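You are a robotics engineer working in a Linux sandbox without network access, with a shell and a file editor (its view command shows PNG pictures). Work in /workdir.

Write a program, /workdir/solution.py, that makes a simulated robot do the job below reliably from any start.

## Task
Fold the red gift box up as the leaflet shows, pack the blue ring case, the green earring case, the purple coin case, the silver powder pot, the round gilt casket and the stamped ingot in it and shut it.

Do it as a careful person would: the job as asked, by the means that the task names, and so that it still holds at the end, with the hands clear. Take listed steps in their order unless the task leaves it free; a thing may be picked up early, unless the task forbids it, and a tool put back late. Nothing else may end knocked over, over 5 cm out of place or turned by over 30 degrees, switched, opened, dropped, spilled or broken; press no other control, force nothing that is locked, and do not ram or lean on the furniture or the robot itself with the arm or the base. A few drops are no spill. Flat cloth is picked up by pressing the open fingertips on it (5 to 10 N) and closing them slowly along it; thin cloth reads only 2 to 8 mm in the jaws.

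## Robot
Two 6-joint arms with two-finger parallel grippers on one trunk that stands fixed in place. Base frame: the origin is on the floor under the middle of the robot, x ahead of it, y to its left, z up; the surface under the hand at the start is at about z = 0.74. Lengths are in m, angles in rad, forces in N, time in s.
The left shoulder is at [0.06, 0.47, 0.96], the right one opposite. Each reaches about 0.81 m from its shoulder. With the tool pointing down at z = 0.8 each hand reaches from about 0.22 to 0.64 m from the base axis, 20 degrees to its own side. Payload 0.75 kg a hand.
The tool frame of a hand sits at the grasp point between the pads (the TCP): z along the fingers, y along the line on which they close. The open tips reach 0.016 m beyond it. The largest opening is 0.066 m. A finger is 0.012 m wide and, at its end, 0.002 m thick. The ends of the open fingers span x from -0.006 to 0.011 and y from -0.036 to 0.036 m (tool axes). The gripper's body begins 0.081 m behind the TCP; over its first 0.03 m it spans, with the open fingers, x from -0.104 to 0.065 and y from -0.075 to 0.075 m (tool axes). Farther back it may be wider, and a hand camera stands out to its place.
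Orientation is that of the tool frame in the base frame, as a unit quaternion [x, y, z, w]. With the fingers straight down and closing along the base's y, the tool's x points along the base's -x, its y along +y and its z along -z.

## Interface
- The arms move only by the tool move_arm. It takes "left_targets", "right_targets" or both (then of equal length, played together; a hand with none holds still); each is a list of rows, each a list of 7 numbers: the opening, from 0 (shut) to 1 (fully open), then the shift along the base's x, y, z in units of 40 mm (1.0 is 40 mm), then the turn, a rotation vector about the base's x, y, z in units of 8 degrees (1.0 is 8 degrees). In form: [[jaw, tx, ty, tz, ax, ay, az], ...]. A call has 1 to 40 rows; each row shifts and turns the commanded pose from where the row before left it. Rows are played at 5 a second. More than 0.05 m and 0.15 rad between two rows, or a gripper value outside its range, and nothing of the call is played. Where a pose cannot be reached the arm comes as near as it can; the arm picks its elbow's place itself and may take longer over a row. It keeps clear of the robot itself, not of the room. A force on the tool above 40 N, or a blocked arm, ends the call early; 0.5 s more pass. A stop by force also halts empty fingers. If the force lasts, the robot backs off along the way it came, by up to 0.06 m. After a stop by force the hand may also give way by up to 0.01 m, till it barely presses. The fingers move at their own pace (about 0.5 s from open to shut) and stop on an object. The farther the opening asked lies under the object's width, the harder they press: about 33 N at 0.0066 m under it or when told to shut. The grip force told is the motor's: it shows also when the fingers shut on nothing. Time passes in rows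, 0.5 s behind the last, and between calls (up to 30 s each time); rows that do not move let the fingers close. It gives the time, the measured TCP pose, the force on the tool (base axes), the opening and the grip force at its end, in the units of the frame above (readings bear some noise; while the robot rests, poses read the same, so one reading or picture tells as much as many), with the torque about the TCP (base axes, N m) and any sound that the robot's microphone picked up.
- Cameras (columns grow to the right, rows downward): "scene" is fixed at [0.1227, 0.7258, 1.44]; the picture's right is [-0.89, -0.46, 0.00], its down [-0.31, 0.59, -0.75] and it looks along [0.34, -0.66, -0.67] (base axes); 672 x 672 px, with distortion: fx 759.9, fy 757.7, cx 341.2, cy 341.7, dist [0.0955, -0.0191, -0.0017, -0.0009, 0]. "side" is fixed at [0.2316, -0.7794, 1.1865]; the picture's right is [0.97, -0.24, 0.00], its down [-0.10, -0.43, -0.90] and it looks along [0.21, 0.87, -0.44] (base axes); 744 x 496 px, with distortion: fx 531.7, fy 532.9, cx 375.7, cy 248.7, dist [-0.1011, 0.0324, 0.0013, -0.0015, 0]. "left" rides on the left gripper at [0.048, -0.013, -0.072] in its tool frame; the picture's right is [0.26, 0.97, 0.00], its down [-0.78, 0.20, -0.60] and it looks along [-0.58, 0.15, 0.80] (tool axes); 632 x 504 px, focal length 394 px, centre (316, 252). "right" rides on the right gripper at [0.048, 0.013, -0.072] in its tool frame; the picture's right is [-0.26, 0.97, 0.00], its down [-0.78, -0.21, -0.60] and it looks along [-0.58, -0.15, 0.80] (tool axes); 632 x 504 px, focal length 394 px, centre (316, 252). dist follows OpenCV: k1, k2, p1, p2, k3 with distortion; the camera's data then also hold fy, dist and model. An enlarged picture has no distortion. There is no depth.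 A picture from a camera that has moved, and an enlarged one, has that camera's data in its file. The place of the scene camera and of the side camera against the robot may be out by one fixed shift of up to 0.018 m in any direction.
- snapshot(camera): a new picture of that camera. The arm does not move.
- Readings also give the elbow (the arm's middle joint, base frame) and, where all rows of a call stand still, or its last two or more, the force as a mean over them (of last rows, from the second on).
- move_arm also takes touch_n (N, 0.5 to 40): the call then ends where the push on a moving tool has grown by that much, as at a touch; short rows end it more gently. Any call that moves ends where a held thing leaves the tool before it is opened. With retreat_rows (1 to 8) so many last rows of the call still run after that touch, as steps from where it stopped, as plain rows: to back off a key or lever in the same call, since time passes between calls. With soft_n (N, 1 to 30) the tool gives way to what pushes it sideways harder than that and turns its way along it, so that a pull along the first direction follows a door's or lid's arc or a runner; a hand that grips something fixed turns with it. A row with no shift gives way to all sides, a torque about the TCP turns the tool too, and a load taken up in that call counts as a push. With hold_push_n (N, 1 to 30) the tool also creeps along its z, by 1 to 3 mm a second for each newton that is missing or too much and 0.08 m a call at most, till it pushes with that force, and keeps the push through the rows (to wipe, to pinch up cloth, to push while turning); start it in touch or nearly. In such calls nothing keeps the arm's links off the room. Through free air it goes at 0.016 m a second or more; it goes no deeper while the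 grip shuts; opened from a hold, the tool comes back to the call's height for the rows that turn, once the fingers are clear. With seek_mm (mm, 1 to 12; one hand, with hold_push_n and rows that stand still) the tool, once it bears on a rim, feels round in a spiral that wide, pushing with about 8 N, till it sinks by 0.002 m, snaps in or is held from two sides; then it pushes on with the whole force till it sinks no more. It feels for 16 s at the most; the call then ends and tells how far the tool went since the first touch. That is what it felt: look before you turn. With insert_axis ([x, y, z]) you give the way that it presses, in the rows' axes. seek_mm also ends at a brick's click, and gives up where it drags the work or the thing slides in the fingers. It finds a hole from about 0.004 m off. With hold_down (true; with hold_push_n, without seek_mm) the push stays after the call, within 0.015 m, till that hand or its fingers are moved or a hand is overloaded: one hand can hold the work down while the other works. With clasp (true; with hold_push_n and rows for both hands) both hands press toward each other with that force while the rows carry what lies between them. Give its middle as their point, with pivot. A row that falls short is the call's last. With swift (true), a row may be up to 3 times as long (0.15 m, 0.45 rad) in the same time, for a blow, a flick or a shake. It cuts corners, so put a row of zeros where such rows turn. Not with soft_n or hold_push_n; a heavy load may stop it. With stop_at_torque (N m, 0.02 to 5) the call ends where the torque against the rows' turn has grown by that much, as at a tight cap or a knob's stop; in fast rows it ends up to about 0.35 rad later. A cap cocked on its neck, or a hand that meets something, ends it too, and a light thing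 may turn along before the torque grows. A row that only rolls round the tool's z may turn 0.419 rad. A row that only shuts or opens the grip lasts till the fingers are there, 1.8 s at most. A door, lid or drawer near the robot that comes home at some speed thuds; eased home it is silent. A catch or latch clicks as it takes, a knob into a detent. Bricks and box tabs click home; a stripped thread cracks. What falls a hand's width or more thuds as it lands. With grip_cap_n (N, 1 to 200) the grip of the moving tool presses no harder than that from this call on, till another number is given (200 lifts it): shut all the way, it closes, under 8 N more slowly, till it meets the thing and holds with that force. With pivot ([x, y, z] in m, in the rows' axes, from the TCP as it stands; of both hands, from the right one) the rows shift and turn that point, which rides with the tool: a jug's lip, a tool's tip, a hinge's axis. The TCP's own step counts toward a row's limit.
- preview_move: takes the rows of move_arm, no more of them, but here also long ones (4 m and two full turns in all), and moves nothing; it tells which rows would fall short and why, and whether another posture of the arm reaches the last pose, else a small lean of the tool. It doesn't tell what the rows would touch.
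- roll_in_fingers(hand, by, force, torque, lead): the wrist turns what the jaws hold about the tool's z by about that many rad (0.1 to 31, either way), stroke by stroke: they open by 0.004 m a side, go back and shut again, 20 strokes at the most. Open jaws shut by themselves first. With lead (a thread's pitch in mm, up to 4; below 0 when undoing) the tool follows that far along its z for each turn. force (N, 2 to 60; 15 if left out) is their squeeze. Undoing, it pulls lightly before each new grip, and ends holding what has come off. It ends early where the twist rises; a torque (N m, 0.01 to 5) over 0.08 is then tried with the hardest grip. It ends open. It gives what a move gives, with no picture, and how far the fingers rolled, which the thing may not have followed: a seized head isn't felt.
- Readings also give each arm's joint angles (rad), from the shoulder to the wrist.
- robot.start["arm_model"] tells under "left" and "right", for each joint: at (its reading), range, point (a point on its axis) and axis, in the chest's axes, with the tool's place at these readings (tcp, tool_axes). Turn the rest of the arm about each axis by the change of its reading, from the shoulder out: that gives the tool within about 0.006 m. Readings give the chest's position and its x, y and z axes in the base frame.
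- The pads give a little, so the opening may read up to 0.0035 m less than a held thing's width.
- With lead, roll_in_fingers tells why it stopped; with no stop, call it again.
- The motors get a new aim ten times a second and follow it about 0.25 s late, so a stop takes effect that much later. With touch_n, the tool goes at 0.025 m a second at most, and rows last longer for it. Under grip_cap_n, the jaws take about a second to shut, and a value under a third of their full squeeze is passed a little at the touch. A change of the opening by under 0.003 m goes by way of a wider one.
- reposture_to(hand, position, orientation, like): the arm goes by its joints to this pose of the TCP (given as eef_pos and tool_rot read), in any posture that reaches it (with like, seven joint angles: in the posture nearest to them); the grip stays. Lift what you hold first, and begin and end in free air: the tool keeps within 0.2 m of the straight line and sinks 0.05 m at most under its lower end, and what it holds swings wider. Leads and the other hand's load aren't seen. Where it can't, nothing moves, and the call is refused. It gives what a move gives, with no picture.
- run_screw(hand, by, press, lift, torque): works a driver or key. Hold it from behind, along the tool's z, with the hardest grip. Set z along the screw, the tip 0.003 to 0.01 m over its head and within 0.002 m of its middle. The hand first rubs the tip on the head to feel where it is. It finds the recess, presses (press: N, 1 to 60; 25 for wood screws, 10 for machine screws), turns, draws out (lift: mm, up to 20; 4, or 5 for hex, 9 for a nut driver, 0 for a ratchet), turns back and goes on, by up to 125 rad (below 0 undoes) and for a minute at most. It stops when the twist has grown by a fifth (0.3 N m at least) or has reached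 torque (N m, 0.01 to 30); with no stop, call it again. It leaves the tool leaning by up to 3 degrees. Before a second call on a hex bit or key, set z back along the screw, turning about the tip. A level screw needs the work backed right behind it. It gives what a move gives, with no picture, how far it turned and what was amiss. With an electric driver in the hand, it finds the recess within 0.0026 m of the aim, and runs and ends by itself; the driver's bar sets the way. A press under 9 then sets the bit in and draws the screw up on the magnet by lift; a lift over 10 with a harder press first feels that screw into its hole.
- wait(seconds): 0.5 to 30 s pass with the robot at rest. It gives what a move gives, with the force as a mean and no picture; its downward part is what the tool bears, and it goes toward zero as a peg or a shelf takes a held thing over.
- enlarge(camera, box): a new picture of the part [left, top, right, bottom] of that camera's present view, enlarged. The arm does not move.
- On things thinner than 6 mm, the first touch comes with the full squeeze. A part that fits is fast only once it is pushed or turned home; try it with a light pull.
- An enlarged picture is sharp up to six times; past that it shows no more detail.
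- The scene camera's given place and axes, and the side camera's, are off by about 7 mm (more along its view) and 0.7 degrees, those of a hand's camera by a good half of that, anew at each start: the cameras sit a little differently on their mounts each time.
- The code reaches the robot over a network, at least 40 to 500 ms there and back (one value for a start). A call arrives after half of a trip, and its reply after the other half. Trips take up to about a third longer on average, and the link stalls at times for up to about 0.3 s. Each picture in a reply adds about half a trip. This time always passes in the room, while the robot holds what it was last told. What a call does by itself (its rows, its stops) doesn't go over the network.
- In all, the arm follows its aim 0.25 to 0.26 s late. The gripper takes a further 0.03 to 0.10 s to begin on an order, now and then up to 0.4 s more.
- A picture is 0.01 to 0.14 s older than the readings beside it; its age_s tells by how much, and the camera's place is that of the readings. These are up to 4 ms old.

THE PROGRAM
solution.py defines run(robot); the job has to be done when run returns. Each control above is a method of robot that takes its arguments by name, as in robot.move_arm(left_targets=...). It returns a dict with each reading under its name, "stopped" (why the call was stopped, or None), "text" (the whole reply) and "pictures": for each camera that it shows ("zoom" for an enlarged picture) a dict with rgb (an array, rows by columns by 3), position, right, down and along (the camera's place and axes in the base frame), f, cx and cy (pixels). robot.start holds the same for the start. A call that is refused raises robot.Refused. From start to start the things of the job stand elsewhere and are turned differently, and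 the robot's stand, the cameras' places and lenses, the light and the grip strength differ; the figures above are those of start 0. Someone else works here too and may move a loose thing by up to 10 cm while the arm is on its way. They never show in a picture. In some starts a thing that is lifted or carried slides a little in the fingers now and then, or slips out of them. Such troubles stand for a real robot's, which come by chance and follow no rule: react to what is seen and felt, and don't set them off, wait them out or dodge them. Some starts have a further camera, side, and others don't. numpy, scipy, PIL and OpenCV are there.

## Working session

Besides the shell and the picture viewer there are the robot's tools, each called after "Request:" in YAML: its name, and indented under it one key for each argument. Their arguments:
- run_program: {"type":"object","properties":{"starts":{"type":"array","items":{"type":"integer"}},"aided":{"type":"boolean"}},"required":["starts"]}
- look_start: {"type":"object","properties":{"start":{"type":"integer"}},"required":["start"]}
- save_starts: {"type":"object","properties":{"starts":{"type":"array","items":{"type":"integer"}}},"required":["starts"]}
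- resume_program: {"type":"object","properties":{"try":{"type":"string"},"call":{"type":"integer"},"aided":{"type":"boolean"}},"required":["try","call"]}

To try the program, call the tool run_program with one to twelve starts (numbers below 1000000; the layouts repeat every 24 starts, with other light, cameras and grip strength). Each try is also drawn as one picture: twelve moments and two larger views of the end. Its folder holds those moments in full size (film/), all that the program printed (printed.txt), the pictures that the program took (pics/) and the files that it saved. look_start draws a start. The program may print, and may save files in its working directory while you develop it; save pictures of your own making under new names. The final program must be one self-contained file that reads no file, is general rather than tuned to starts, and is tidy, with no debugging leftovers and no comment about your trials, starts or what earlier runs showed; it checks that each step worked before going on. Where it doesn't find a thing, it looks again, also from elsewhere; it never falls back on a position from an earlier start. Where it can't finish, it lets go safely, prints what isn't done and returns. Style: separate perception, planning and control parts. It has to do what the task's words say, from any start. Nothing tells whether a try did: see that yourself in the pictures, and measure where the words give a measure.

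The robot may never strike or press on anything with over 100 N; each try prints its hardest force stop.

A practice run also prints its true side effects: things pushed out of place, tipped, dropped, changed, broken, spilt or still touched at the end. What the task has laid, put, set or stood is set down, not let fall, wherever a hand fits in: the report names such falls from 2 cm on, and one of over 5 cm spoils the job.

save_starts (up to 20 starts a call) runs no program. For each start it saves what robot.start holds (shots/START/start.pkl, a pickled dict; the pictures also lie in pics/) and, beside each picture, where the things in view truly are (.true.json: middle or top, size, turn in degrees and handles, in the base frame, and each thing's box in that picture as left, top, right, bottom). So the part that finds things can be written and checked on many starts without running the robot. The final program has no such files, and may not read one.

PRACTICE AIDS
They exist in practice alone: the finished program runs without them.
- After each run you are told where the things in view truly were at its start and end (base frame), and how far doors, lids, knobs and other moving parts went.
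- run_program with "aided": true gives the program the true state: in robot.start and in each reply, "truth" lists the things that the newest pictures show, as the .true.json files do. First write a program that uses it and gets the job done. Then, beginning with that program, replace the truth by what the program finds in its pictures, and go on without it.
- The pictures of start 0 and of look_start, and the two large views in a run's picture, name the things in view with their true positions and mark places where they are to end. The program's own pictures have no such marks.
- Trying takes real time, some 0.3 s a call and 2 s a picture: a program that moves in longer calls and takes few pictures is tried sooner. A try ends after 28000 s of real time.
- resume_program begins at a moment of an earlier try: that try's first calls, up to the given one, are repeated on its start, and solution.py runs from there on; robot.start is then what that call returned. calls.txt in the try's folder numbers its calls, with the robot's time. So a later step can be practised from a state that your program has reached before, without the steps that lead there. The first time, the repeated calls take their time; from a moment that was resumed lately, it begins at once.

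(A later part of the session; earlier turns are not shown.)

```bash
cd /workdir && ls runs | tail -30; ls pics | head; ls tmp | head -80; cat tmp/ld.py lib.py dry.py mk.sh lg2.sh mz.py util.py; cat tmp/wm.py tmp/rl.py tmp/fh.py
```

```text
019_start20
019_start3
019_start7
020_start10
020_start12
020_start13
020_start15
020_start16
020_start17
020_start19
020_start20
020_start3
020_start7
021_start0
021_start11
021_start14
021_start2
021_start20
021_start23
021_start5
021_start6
021_start8
021_start9
022_start0
022_start2
022_start20
022_start5
022_start8
022_start9
023_start5
cal.pkl
cal1.txt
cal10.png
cal15.png
cal17.png
ck17.pkl
col.py
fh.py
it.py
iv.py
ld.py
m.png
m1.png
m2.png
m5.png
o15
rl.py
te.py
wm.py
import pickle,glob
def looks(run):
    L=[]
    with open(f'/workdir/runs/{run}/looks.pkl','rb') as f:
        while True:
            try: L.append(pickle.load(f))
            except EOFError: break
    fs=sorted((f for f in glob.glob(f'/workdir/runs/{run}/pics/*.png') if f.endswith(('left.png','right.png')) and '/000_' not in f),key=lambda f:int(f.split('/')[-1].split('_')[0]))
    for l,f in zip(L,fs): l['file']=f; assert l['h'] in f,(l['h'],f)
    return L
import os
for f in ('kin','geo','card','est','ctl','job','fold','more1','more2','more3'): exec(open(f'/workdir/src/{f}.py').read())
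from util import *
np.set_printoptions(precision=3,suppress=True,linewidth=200)
def overlay(v,cam,angles,k=1,info=None):
    im=cv2.resize(v.rgb,None,fx=k,fy=k,interpolation=cv2.INTER_CUBIC).copy()
    idx,uv,n=outline(v,cam,panel_poses(angles))
    for p in uv: cv2.circle(im,tuple(np.round(((p+0.5)*k-0.5)*16).astype(int).tolist()),16,(0,255,255),-1,cv2.LINE_AA,4)
    return im
# kinematic dry run of an experiment: ideal robot, no vision
import sys,builtins
src=open('solution.py').read(); G={}; exec(src,G); globals().update({k:v for k,v in G.items() if k!='print'})
STARTS={0:(.438,-.005,19),1:(.475,.004,-6),2:(.425,.047,-24),3:(.447,-.121,-11),4:(.447,-.114,13),5:(.456,-.042,3),6:(.455,-.005,2),7:(.461,-.071,20),8:(.455,.085,25),9:(.419,-.042,7),10:(.429,-.106,-8),11:(.479,.035,2),12:(.473,-.032,22),13:(.467,-.121,14),14:(.454,-.03,-10),15:(.455,-.056,7),16:(.433,-.053,17),17:(.425,-.102,-8),18:(.467,-.01,10),19:(.431,-.095,25),20:(.45,-.073,-2),21:(.431,-.061,13),22:(.485,.01,-6),23:(.439,.069,-11)}
import util
out=[]; G['print']=lambda *a:out.append(' '.join(map(str,a)))
def move(s,steps,learn=False,tag='free',**kw):
    s.blocked=False; rows,owner=s.rows(steps); s.t+=len(owner)*0.2+0.9
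    for h,v in steps.items(): h.q=h.goal; h.cmd=v[-1][1:]; h.opening=max(h.gap,0.045); h.T=h.T*0
    return True
def repose(s,h,p,R): h.q=h.goal=h.need(p,R); h.cmd=fk(h.name,h.q)
def look(s,*a,**k): s.t+=1.3; return True
Hand.feel=lambda s,*a:setattr(s,'effort',np.zeros(3))
Arms.move=move; Arms.repose=repose; Arms.look=look; Arms.zoom=lambda *a:None; Arms.t=0
def from_truth(J):
    if J.arms.t>300 or "CK" in G:
        for n in('front','top','inner'): J.est.expect(n,90,1)
    import json
    for c in('scene','side'):
        try:
            for t in (lambda d:d if isinstance(d,list) else d['things'])(json.load(open(f'shots/{J.k}/pics/000_{c}.true.json'))): J.arms.T[t['name']]=t
        except FileNotFoundError: pass
G['from_truth']=from_truth; Arms.snap=lambda *a:None; Arms.dump=lambda *a:None
G['find_table_edge']=lambda v:(0,0.337 if r.k==20 else 0.281,0,0)
class Rb:
    def wait(s,seconds): return None
_read=Arms.read
Arms.read=lambda s,r:r and _read(s,r)
Arms.report=lambda *a:None
for k in map(int,sys.argv[1:]) if len(sys.argv)>1 else STARTS:
    r=Rb(); r.k=k; r.start=util.load(k); x,y,a=STARTS[k]; G['find_blank']=lambda v:(np.array([x,y,np.radians(a)]),1); r.start['pictures']={}; r.start['text']=''; out.clear()
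    G['run'](r); print(k,' '.join(l[3:].replace(' lean ',':').replace(' left','L').replace(' right','R').split('[')[0] for l in out if l.startswith('==')),[l[-150:] for l in out if 'Traceback' in l or 'FAILED' in l or 'Error' in l or 'Failed' in l])
#!/bin/bash
# mk.sh eN.py [checkpoint files]
cd /workdir; e=$1; shift; cat src/kin.py src/geo.py src/card.py src/est.py src/ctl.py src/job.py src/fold.py $(ls src/more*.py 2>/dev/null) src/dev.py $e > solution.py
if [ $# -gt 0 ]; then python3 -c "
import sys,pickle,base64
print('CK=',repr(base64.b64encode(pickle.dumps([pickle.load(open(f,'rb')) for f in sys.argv[1:]])).decode()))" "$@" >> solution.py; fi
python3 -c "import ast;ast.parse(open('solution.py').read())"
#!/bin/bash
# compact log: lg2.sh RUN START [from] : drops estimate angle lists & unrelated truth
./lg.sh "$@" | grep -vE "guess|lever|^ +(File|~|\^|try|Traceback)" | sed -E 's/ r\[[^]]*\]//; s/(\]) ([a-z+-]+=-?[0-9]+ )+\|/\1 |/' | cut -c1-${W:-130}
import sys,glob,os,subprocess
from util import *
d=subprocess.check_output('/workdir/last.sh').decode().strip()
args=sys.argv[1:]
cols=3;size=440;g=0.8;kinds=['zoom'];sel=None
for a in args:
    k,v=a.split('=')
    if k=='d': d=glob.glob(f'/workdir/runs/{v}*')[0]
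    if k=='c': cols=int(v)
    if k=='s': size=int(v)
    if k=='g': g=float(v)
    if k=='k': kinds=v.split(',')
    if k=='i': sel=eval(v)
fs=sorted(f for f in glob.glob(d+'/pics/*.png') if f.split('_')[-1][:-4] in kinds and not os.path.basename(f).startswith('000'))
if kinds==['film']: fs=sorted(glob.glob(d+'/film/*.png'))
print(len(fs),'pics')
if sel is not None: fs=[fs[i] for i in sel if i<len(fs)]
ims=[]
for f in fs:
    i=cv2.imread(f)[:,:,::-1]; k=size/max(i.shape[:2]); i=cv2.resize(i,None,fx=k,fy=k,interpolation=cv2.INTER_AREA)
    i=(255*(i/255.)**g).astype(np.uint8); cv2.putText(i,os.path.basename(f)[:-4],(4,16),0,0.5,(0,0,255),1); ims.append(i)
save('/workdir/tmp/m.png',montage(ims,cols))
import numpy as np, cv2, json, pickle, glob
def load(s): return pickle.load(open(f'/workdir/shots/{s}/start.pkl','rb'))
def truth(s):
    d={}
    for f in glob.glob(f'/workdir/shots/{s}/pics/*.true.json'):
        for t in json.load(open(f))['things']: d[t['name']]=t
    return d
def loadpic(path):
    p=json.load(open(path[:-4]+'.json'))
    for k in ('position','right','down','along','dist'):
        if k in p: p[k]=np.array(p[k])
    p['rgb']=cv2.imread(path)[:,:,::-1].copy()
    return p
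def proj(p,P):
    P=np.asarray(P,float)-p['position']
    x=P@p['right'];y=P@p['down'];z=P@p['along']
    x=x/z;y=y/z
    if p.get('dist') is not None:
        k1,k2,p1,p2,k3=p['dist']; r2=x*x+y*y; g=1+k1*r2+k2*r2*r2+k3*r2**3
        x,y=x*g+2*p1*x*y+p2*(r2+2*x*x), y*g+p1*(r2+2*y*y)+2*p2*x*y
    return np.stack([x*p['f']+p['cx'],y*p.get('fy',p['f'])+p['cy']],-1)
def topdown(p,c,yaw,xr,yr,res,z=0.743):
    xs=np.arange(xr[0],xr[1],res); ys=np.arange(yr[0],yr[1],res)
    X,Y=np.meshgrid(xs,ys)
    cs,sn=np.cos(yaw),np.sin(yaw)
    P=np.stack([c[0]+cs*X-sn*Y,c[1]+sn*X+cs*Y,np.full_like(X,z)],-1)
    uv=proj(p,P).astype(np.float32)-0.5
    return cv2.remap(p['rgb'],uv[...,0],uv[...,1],cv2.INTER_LINEAR)
def save(n,im): cv2.imwrite(n,im[:,:,::-1] if im.ndim==3 else im)
def montage(ims,cols,size=None):
    if size: ims=[cv2.resize(i,size,interpolation=cv2.INTER_AREA) for i in ims]
    h=max(i.shape[0] for i in ims);w=max(i.shape[1] for i in ims)
    rows=(len(ims)+cols-1)//cols
    M=np.zeros((rows*h,cols*w,3),np.uint8)
    for k,i in enumerate(ims): M[k//cols*h:k//cols*h+i.shape[0],k%cols*w:k%cols*w+i.shape[1]]=i
    return M
import sys; sys.path[:0]=['/workdir','/workdir/tmp']
from lib import *
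from ld import looks
ims=[]
for run in sys.argv[1:]:
    P=plane_grid(np.arange(0.9,0.2,-0.003),np.arange(0.7,-0.6,-0.003),TABLE); rgb=np.zeros(P.shape); best=np.zeros(P.shape[:2]); wood=np.zeros(P.shape[:2],bool)
    L=looks(run)[:14]; E=Estimate(); E.__dict__.update(L[-1]['est'])
    for l in L:
        v=View(loadpic(l['file'])); cam=E.camera(l['h'],l['q']); tv=TableView(v,cam); c,seen=tv.flat(v.rgb,P); w=(tv.flat(tv.wood,P)[0]>0.5)&seen
        sc=seen*(tv.flat(v.blind,P)[0]==0)/np.linalg.norm(P-cam[1],axis=-1); m=sc>best; rgb[m]=c[m]; best=np.maximum(best,sc); wood|=w
    im=np.hstack([rgb,np.dstack([wood*255]*3)]).astype(np.uint8).copy()
    for x in(.3,.5,.7):
        for y in(-.4,-.2,0,.2,.4,.6):
            for o in(0,P.shape[1]): cv2.circle(im,(int((0.7-y)/.003)+o,int((0.9-x)/.003)),2,(0,255,255) if o==0 else (255,0,0),-1)
    cv2.putText(im,run,(2,12),0,0.45,(255,255,0),1); ims.append(im)
save('tmp/m.png',montage(ims,2))
import sys; sys.path.insert(0,'/workdir')
from lib import *
import time,re
def looks(d):
    L=[]
    with open(d+'/looks.pkl','rb') as f:
        while True:
            try: L.append(pickle.load(f))
            except EOFError: break
    return L
for s in sys.argv[2:]:
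    d=f'/workdir/runs/{sys.argv[1]}_start{s}'; L=looks(d); pics=[f for f in sorted(glob.glob(d+'/pics/*.png')) if f.endswith(('left.png','right.png')) and '/000_' not in f]
    log={int(l.split()[0][1:]):l for l in open(d+'/log.txt') if ' look ' in l}; out=[]
    for k,f in zip(L,pics):
        if k['watch'] in(None,'table'): continue
        E=Estimate(); E.__dict__.update(k['est']); v=View(loadpic(f)); ok=E.see_box(k['h'],k['q'],v,k['watch']); m=re.search(re.escape(k['watch'])+r'=(-?\d+)',log[k['n']].split('|')[1])
        out.append(f"{k['watch']}:{'' if ok else 'FAIL'}{E.shown[1][k['watch']]:.0f}/{m.group(1) if m else '?'}({E.own[0]}/{E.own[1]})")
    print(s,' '.join(out))
import sys; sys.path[:0]=['/workdir','/workdir/tmp']
from lib import *
from ld import looks
G={}; exec(open('fin/1_models.py').read(),G)
ims=[]
for run,ks in(('022_start9',(9,12)),('021_start14',(8,11)),('022_start5',(10,13))):
    L=looks(run)
    for k in ks:
        l=L[k]; E=Estimate(); E.__dict__.update(l['est']); v=View(loadpic(l['file'])); im=(255*(v.rgb/255.)**0.55).astype(np.uint8)
        for s in(1,-1):
            uv=v.pixels(G['finger_points'](s,l['opening']*1000),E.mount(l['h'])); cv2.polylines(im,[cv2.convexHull(np.round(uv).astype(np.int32))],True,(0,255,255),1)
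        ims.append(im)
save('tmp/m.png',montage(ims,3))
```

View /workdir/start0/pics/000_scene.png

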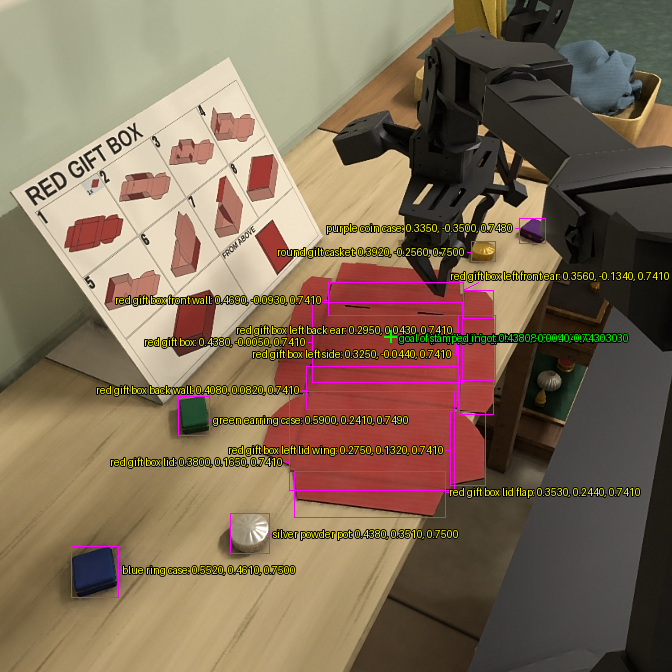

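```bash
cd /workdir && cat lg.sh; W=190 ./lg2.sh 022 5 "== raise" | head -70
```

```text
#!/bin/bash
# lg.sh RUN START [from-pattern]
f=$(ls -d /workdir/runs/$1_start$2*|head -1)/log.txt
awk -v p="${3:-==}" 'index($0,p){on=1} on' $f | sed -e 's/(the readings are from after the stop)//; s/ ; the commanded.*//; s/; the commanded.*//; s/ [a-z+-]*=-\?1\b//g; s/ B\[0\.[0-9]*, [^t]*t0$//; s/ True / /' | cut -c1-190
== raise lean 0
#167 look r (105, 125, 2.1)  B[0.4080 -0.0586 0.7] | bear+=87 bear-=87 inner=20 side+=86
#169 raise2 r e[0.5 -0.8 -0.2] F[-6 -3 4] o29.6 g1 | inner=20 bear+=87 bear-=87 side+=86 fear+=88
#170 raise4 r e[-0.5 -3.2 -4.2] F[-1 -2 -10] o30.2 g1 | inner=29 top=8 bear+=87 front=14 bear-=87 fear+=88 side+=86 B[0.409, -0.061, 0.743],1,t1
#171 raise8 r e[3.2 -2.6 -0.4] F[-9 -6 2] o30.1 g1 | inner=33 top=9 bear+=87 bear-=87 front=76 fear+=88 side+=86
#172 raise11 r e[-0.8 -0.3 -0.1] F[8 2 -6] o30.0 g0 | bear+=87 inner=21 bear-=87 top=3 side+=86 front=35
== roll 10 0
#178 roll4 r e[3.4 0.8 4.8] F[-3 -4 6] o19.9 g0 | inner=23 top=5 front=74 bear+=87 bear-=87 fear+=88 fear-=89
      effort [ 12.1  12.7 -10.5]
#181 roll5 r e[0.3 -0.5 0.5] F[-2 -5 1] o29.4 g0 | top=5 inner=24 front=90 bear+=87 fear+=90 bear-=87 fear-=90
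      effort [ 0.8  4.5 -7.5]
#183 roll6 r e[0.2 -1.8 -0.3] F[-9 -12 10] o30.3 g0 | top=26 inner=42 front=91 bear+=87 fear+=106 bear-=87 fear-=108
      effort [-3.1  1.9 -4.7]
#185 roll7 r e[1.7 1.6 1.9] F[-6 -8 9] o25.9 g0 | top=56 inner=42 front=91 bear+=87 fear+=104 fear-=106 bear-=87
      effort [-6.5 -1.7 -3.8]
#187 roll8 r e[2.0 -0.6 2.5] F[-3 -9 15] o19.8 g10 | top=68 inner=66 front=91 bear+=87 fear+=94 fear-=94 bear-=87
      effort [-8.1 -2.7 -9.2]
#188 roll9 r e[-8.9 -0.9 -9.9] F[-4 -6 9] o16.7 g14 | top=86 inner=78 front=89 fear-=90 bear+=87 fear+=90 bear-=87
      effort [-9.  -6.7  1.5]
#189 roll10 r e[-8.6 1.9 -4.2] F[-12 -13 5] o15.6 g27 | top=79 inner=86 front=90 fear-=91 bear+=87 fear+=90 bear-=87
      effort [ 4.6  4.2 -4.8]
#191 nip r e[0.7 -0.0 0.4] F[-12 -14 7] o15.9 g16 | top=78 inner=86 front=90 fear-=91 bear+=87 fear+=90 bear-=87
#192 true r e[-4.7 2.7 -2.5] F[-4 -2 -4] o15.2 g14 | top=78 inner=88 front=90 fear-=90 bear+=87 fear+=90 bear-=87 B[0.412, -0.06, 0.742],2,t1
#193 true r e[-2.9 1.9 -3.6] F[7 10 -6] o14.7 g13 | top=78 inner=90 front=89 fear-=90 bear+=87 fear+=90 bear-=87
#194 true r e[-2.2 1.5 -1.2] F[-4 -0 -9] o13.5 g13 | top=75 inner=96 front=89 fear-=90 bear+=87 fear+=90 bear-=87 B[0.413, -0.06, 0.743],3,t1
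#195 true r e[-1.4 1.3 -0.9] F[6 12 -8] o12.8 g11 | top=73 inner=98 front=89 fear-=90 bear+=87 fear+=90 bear-=87 B[0.414, -0.06, 0.743],3,t1
      effort [-1.  -7.1  9.4]
#197 down r e[1.4 0.9 3.8] F[-5 -0 2] o12.0 g12 | top=71 inner=102 front=89 fear-=90 bear+=87 fear+=90 bear-=87 B[0.416, -0.06, 0.742],4,t1
      effort [ -9.4 -16.1   8. ]
#198 squeeze r e[1.3 -1.7 -0.9] F[-5 -1 3] o8.8 g29 | top=71 inner=110 front=90 fear-=90 bear+=87 fear+=90 bear-=87
#200 rock r e[2.3 1.0 2.4] F[-8 -6 5] o9.6 g32 | top=79 inner=102 front=90 fear-=90 bear+=87 fear+=90 bear-=87
      effort [ -9.1 -14.5   3.1]
#201 off r e[1.9 0.5 -0.9] F[0 -1 -7] o66.0 g0 | bear+=87 top=77 bear-=87 inner=102 front=90 side+=89 fear-=90
clicks 0
#207 look r (161, 278, 2.8)  B[0.4176 -0.0576 3.9] | fear-=90 side-=89 top=77 inner=102 front=90 bear-=87 fear
== carry left 0 [ 0.4176 -0.0576  0.0674] [0.399 0.    0.   ]
#210 grasp l e[-0.1 1.6 -3.5] F[-0 1 4] o2.0 g31 | side-=89 bear-=87 fear-=90 inner=102 top=77 front=90
#211 carry l e[0.2 -0.7 0.3] F[6 -13 -3] o2.0 g31 | side-=89 bear-=87 fear-=90 inner=102 top=77 front=90
   felt [ 0.3993 -0.0005  0.0012]
#213 look l (114, 184, 0.4)  B[0.3995 -0.0005 0.2] | side-=89 bear-=87 fear-=90 top=77 inner=102 front=90
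== wing- left lean 4
#216 look l False (71, 140, 1.6)  B[0.3995 -0.0005 0.2] | bear-=87 side-=89 bear+=87
   VISION FAILED, truth used
#217 look l False (66, 138, 1.4)  B[0.3995 -0.0005 0.2] | bear-=87 side-=89 bear+=87
#219 land l e[-2.0 1.3 1.3] F[-5 5 22] o55.3 g0 | bear-=87 side-=89 bear+=87
#220 shut l e[0.1 -0.1 0.1] F[-10 9 28] o46.8 g12 | bear-=87 side-=89 bear+=87
#221 turn->57,40 l e[-3.4 -1.0 -1.4] F[-14 3 21] o35.4 g12 | wing-=56 bear-=87 side-=89 bear+=87
#223 look l False (0, 130, 1.8) (7, 11) B[0.3995 -0.0005 0.2] | wing-=26 bear-=87 side-=89 bear+=87
   VISION FAILED, truth used
#224 look l (89, 140, 1.2)  B[0.4035 -0.0037 -0.1] | wing-=26 bear-=87 side-=89 bear+=87
#226 land l e[1.7 2.6 0.8] F[-1 2 22] o55.5 g0 | wing-=26 bear-=87 side-=89 bear+=87
#227 shut l e[-0.7 0.2 -0.1] F[-8 8 24] o48.0 g11 | wing-=27 bear-=87 side-=89 bear+=87
#228 turn->77,37 l e[4.3 -0.6 -5.1] F[-8 2 12] o23.1 g0 | wing-=111 bear-=87 bear+=87 side-=89
#230 look l (93, 135, 1.5) (26, 29) B[0.4073 -0.0062 -1.7] | wing-=53 bear-=87 side-=89 bear+
#232 land l e[-0.7 2.3 0.4] F[-2 2 20] o64.9 g0 | wing-=53 bear-=87 side-=89 bear+=87
#233 wrap a37->160,15 l e[-5.6 0.3 -0.7] F[1 -2 22] o12.4 g0 | wing-=159 bear-=87 bear+=87 side-=89
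#234 dwell3 l e[-5.6 0.2 -0.7] F[-0 -0 21] o12.4 g0 | wing-=159 bear-=87 bear+=87 side-=89
   TEXT stopped in row 3 (left hand): the force on the tool passed its limit at 40 N
#236 look l False (0, 46, 0.9) (7, 18) B[0.4073 -0.0062 -1.7] | wing-=117 bear-=87 bear+=87 s
   VISION FAILED, truth used
#237 look l (29, 36, 0.2)  B[0.4068 -0.0083 -1.9] | wing-=118 bear-=87 bear+=87 side-=89
== wing+ left lean 4
#243 look l False (21, 118, 5.0)  B[0.4068 -0.0083 -1.9] | bear+=87 wing-=92 side+=89 bear-=87
   VISION FAILED, truth used
#244 look l (100, 107, 5.2)  B[0.4190 -0.0111 -3.3] | bear+=87 wing-=92 side+=89 bear-=87
#246 land l e[-1.7 1.9 0.4] F[-9 4 16] o54.8 g0 | bear+=87 side+=89 wing-=92 bear-=87
#247 level l e[-0.5 0.3 -0.5] F[10 -5 6] o55.1 g0 | bear+=87 side+=89 wing-=92 bear-=87
#248 level l e[-0.1 0.0 -0.6] F[12 -5 6] o55.1 g0 | bear+=87 side+=89 wing-=92 bear-=87
#249 shut l e[2.4 -0.1 -0.1] F[14 -5 14] o50.1 g11 | bear+=87 wing-=92 side+=89 bear-=87
#250 turn->57,40 l e[-3.5 -0.4 -6.1] F[-1 3 23] o26.1 g0 | wing+=18 bear+=87 wing-=92 side+=89 bear-=87
```

```bash
cd /workdir && W=170 ./lg2.sh 022 5 | grep -vE "land|level" | sed -n 9,75p
```

```text
#36 shut l e[1.8 -0.1 -0.1] F[-3 4 22] o54.6 g11 | 
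#37 turn->56,48 l e[-3.6 -1.6 -0.6] F[-11 4 22] o43.4 g6 | side-=54
#39 look l (83, 88, 0.5) (42, 43) B[0.4266 0.0455 2.1] | side-=24
#42 shut l e[1.3 -0.1 -0.1] F[-3 5 26] o54.5 g11 | side-=24
#43 turn->75,45 l e[-3.1 -1.8 -0.7] F[-10 3 22] o38.5 g10 | side-=84
#45 look l (87, 90, 0.2) (46, 46) B[0.4288 0.0438 2.3] | side-=42
#48 wrap a25->146,14 l e[-6.8 -0.7 0.8] F[2 -3 2] o12.9 g2 | side-=130
   TEXT stopped in row 23 (left hand): the held thing left the tool
#49 wrap a25->146,14 r e[-4.6 -3.3 1.1] F[-1 -1 -5] o65.8 g0 | side-=123
#49 wrap a25->146,14 l e[-7.7 -0.9 -0.2] F[-6 3 15] o12.0 g0 | side-=123
#50 dwell4 l e[-7.4 -1.0 -0.4] F[-6 3 15] o11.3 g0 | side-=123
#52 look l (71, 79, 3.4) (31, 35) B[0.4413 0.0420 2.7] | side-=71
#55 wrap a46->154,23 l e[-3.6 -1.0 2.3] F[3 -2 22] o22.6 g8 | side-=145 bear-=-17 fear-=-17
#56 dwell4 l e[-2.9 -1.1 1.0] F[2 -1 20] o22.4 g6 | side-=149 bear-=-29 fear-=-28
#58 look l (78, 81, 0.7) (34, 36) B[0.4449 0.0405 2.7] | side-=86 bear-=-9 fear-=-9
== carry left 0 [0.4449 0.0405 0.047 ] [0.405 0.06  0.   ]
#64 grasp l e[1.0 0.7 -0.8] F[-1 -0 3] o2.0 g31 | side-=87 bear-=-9 fear-=-9
#65 carry l e[1.3 -1.3 -0.1] F[5 -8 -4] o2.0 g31 | side-=86 bear-=-9 fear-=-9
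   felt [ 0.4059  0.0579 -0.0094]
#67 look l (135, 139, 0.2)  B[0.4066 0.0585 -0.9] | side-=86 bear-=-9 fear-=-9
== side+ left lean 16
#70 look l (79, 95, 2.1)  B[0.4074 0.0578 -1.0] |
#76 shut l e[1.1 -0.8 0.2] F[9 -5 15] o57.0 g11 |
#77 turn->55,48 l e[-3.3 -0.5 -6.2] F[-1 4 23] o34.1 g0 | side+=15
#79 look l (71, 78, 0.5) (43, 48) B[0.4064 0.0561 0.4] | side+=15
#82 shut l e[0.6 -0.4 0.3] F[11 -7 14] o59.0 g11 | side+=15
#83 turn->68,47 l e[2.1 2.1 -1.7] F[6 -2 21] o42.0 g10 | side+=66
#85 look l (60, 62, 1.2) (36, 36) B[0.4000 0.0564 1.9] | side+=31
#88 shut l e[0.6 -0.4 0.6] F[10 -6 14] o47.1 g8 | side+=34
#89 turn->82,42 l e[-4.2 1.0 -5.8] F[3 0 22] o28.3 g0 | side+=106
#91 look l (72, 72, 0.5) (44, 45) B[0.3965 0.0560 2.3] | side+=54
#94 wrap a32->146,19 l e[2.7 0.7 0.8] F[0 2 16] o20.2 g0 | side+=139 bear+=-11 fear+=-11 side-=85
#95 dwell4 l e[3.0 0.8 0.3] F[-2 3 18] o18.2 g6 | side+=141 bear+=-14 fear+=-14 side-=85
#97 look l (69, 72, 1.5) (40, 41) B[0.3950 0.0575 2.4] | side+=81
#100 wrap a47->154,24 l e[1.8 1.5 3.9] F[-3 3 21] o23.5 g7 | side+=146 bear+=-20 fear+=-20 side-=85
#101 dwell4 l e[0.9 1.6 2.5] F[-4 3 20] o22.3 g5 | side+=149 bear+=-32 fear+=-31 side-=85
#103 look l (67, 76, 0.1) (28, 37) B[0.3948 0.0590 2.5] | side+=88 bear+=-13 fear+=-13 side-=85
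== bear- left (-1, 0, 0)
#110 look l (38, 50, 0.8)  B[0.3947 0.0583 2.5] | bear-=-9 fear+=-13 side-=85
#111 grasp l e[-0.6 1.2 -1.8] F[1 -1 4] o2.2 g13 | bear-=-6 fear+=-13 side-=87
#112 roll l e[0.8 -1.9 1.4] F[5 -9 -0] o2.5 g14 | bear-=156 inner=2 side-=84 front=-3 fear+=-12 fear-=-9
#113 dwell3 l e[0.5 -1.6 1.0] F[5 -7 -0] o2.3 g14 | bear-=156 inner=2 side-=84 front=-3 fear+=-12 fear-=-9
#114 off l e[-0.7 -1.5 0.2] F[3 -3 -5] o65.9 g0 | bear-=87 fear+=-12 side-=86 fear-=-9
#115 look l (122, 130, 2.7) (24, 24) B[0.3945 0.0580 2.5] | bear-=87 fear+=-12 side-=86 fear-=-9
== bear+ left (-1, 0, 0)
#117 look l (133, 157, 3.9)  B[0.3940 0.0577 2.2] | bear+=-13 fear+=-12 side+=88 fear-=-9
#118 grasp l e[-2.5 1.3 -4.5] F[-8 6 2] o2.4 g14 | bear+=-13 fear+=-12 side+=87
#119 roll l e[-2.7 -2.0 -0.3] F[-16 13 1] o2.6 g13 | bear+=152 side+=84 fear+=-12 fear-=-9 B[0.393, 0.053, 0.745],2,t1
#120 dwell3 l e[-2.4 -2.1 -0.3] F[-12 11 1] o2.6 g13 | bear+=153 side+=83 fear+=-12 fear-=-9 B[0.393, 0.053, 0.745],2,t1
#121 off l e[0.4 -0.6 -2.1] F[-0 -1 -6] o66.1 g0 | bear+=88 fear+=-12 side+=85 fear-=-9
#122 look l (66, 67, 0.8) (25, 25) B[0.3942 0.0558 2.5] | bear+=88 fear+=-12 side+=85 fear-=-9
== carry left 0 [0.3942 0.0558 0.0435] [ 0.405 -0.06   0.   ]
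#127 grasp l e[0.7 0.7 -0.4] F[-0 -0 5] o2.1 g32 | side-=86 bear-=87 fear-=-9 bear+=88
#128 carry l e[-1.1 -1.1 0.3] F[-6 13 2] o2.1 g31 | side-=86 bear-=87 fear-=-9 bear+=88
   felt [ 0.4041 -0.0608  0.0038]
#130 look l (161, 169, 4.3)  B[0.4058 -0.0615 0.5] | side-=86 bear-=87 fear-=-9 bear+=88
== fear- right (1, 0, 0)
#136 look r (58, 65, 0.4)  B[0.4067 -0.0613 0.6] | fear-=-9 side-=86 bear+=88
#137 grasp r e[-0.4 -1.5 -3.9] F[3 4 4] o2.4 g13 | fear-=-9 side-=86
#138 roll r e[1.4 -1.2 -1.0] F[4 6 -2] o2.4 g14 | fear-=156 side-=86 bear-=87 B[0.406, -0.066, 0.743],1,t1
#139 dwell3 r e[1.2 -1.2 -1.1] F[5 6 -4] o2.4 g13 | fear-=156 side-=86 bear-=87 B[0.406, -0.066, 0.742],1,t1
#140 off r e[-0.4 1.8 -2.6] F[-0 0 -6] o65.9 g0 | fear-=89 side-=87
#141 look r (124, 152, 0.9) (24, 28) B[0.4076 -0.0636 0.7] | fear-=89 side-=87
== fear+ right (1, 0, 0)
#143 look r (95, 132, 1.6)  B[0.4070 -0.0642 0.6] | fear+=-12 side+=85 bear+=88
#144 grasp r e[-2.4 -0.2 -4.5] F[-2 -0 1] o2.4 g13 | fear+=-12 side+=88
#145 roll r e[0.2 -2.4 -1.5] F[-17 -14 2] o2.5 g14 | fear+=154 side+=84 bear+=88 B[0.406, -0.066, 0.743],1,t1
```

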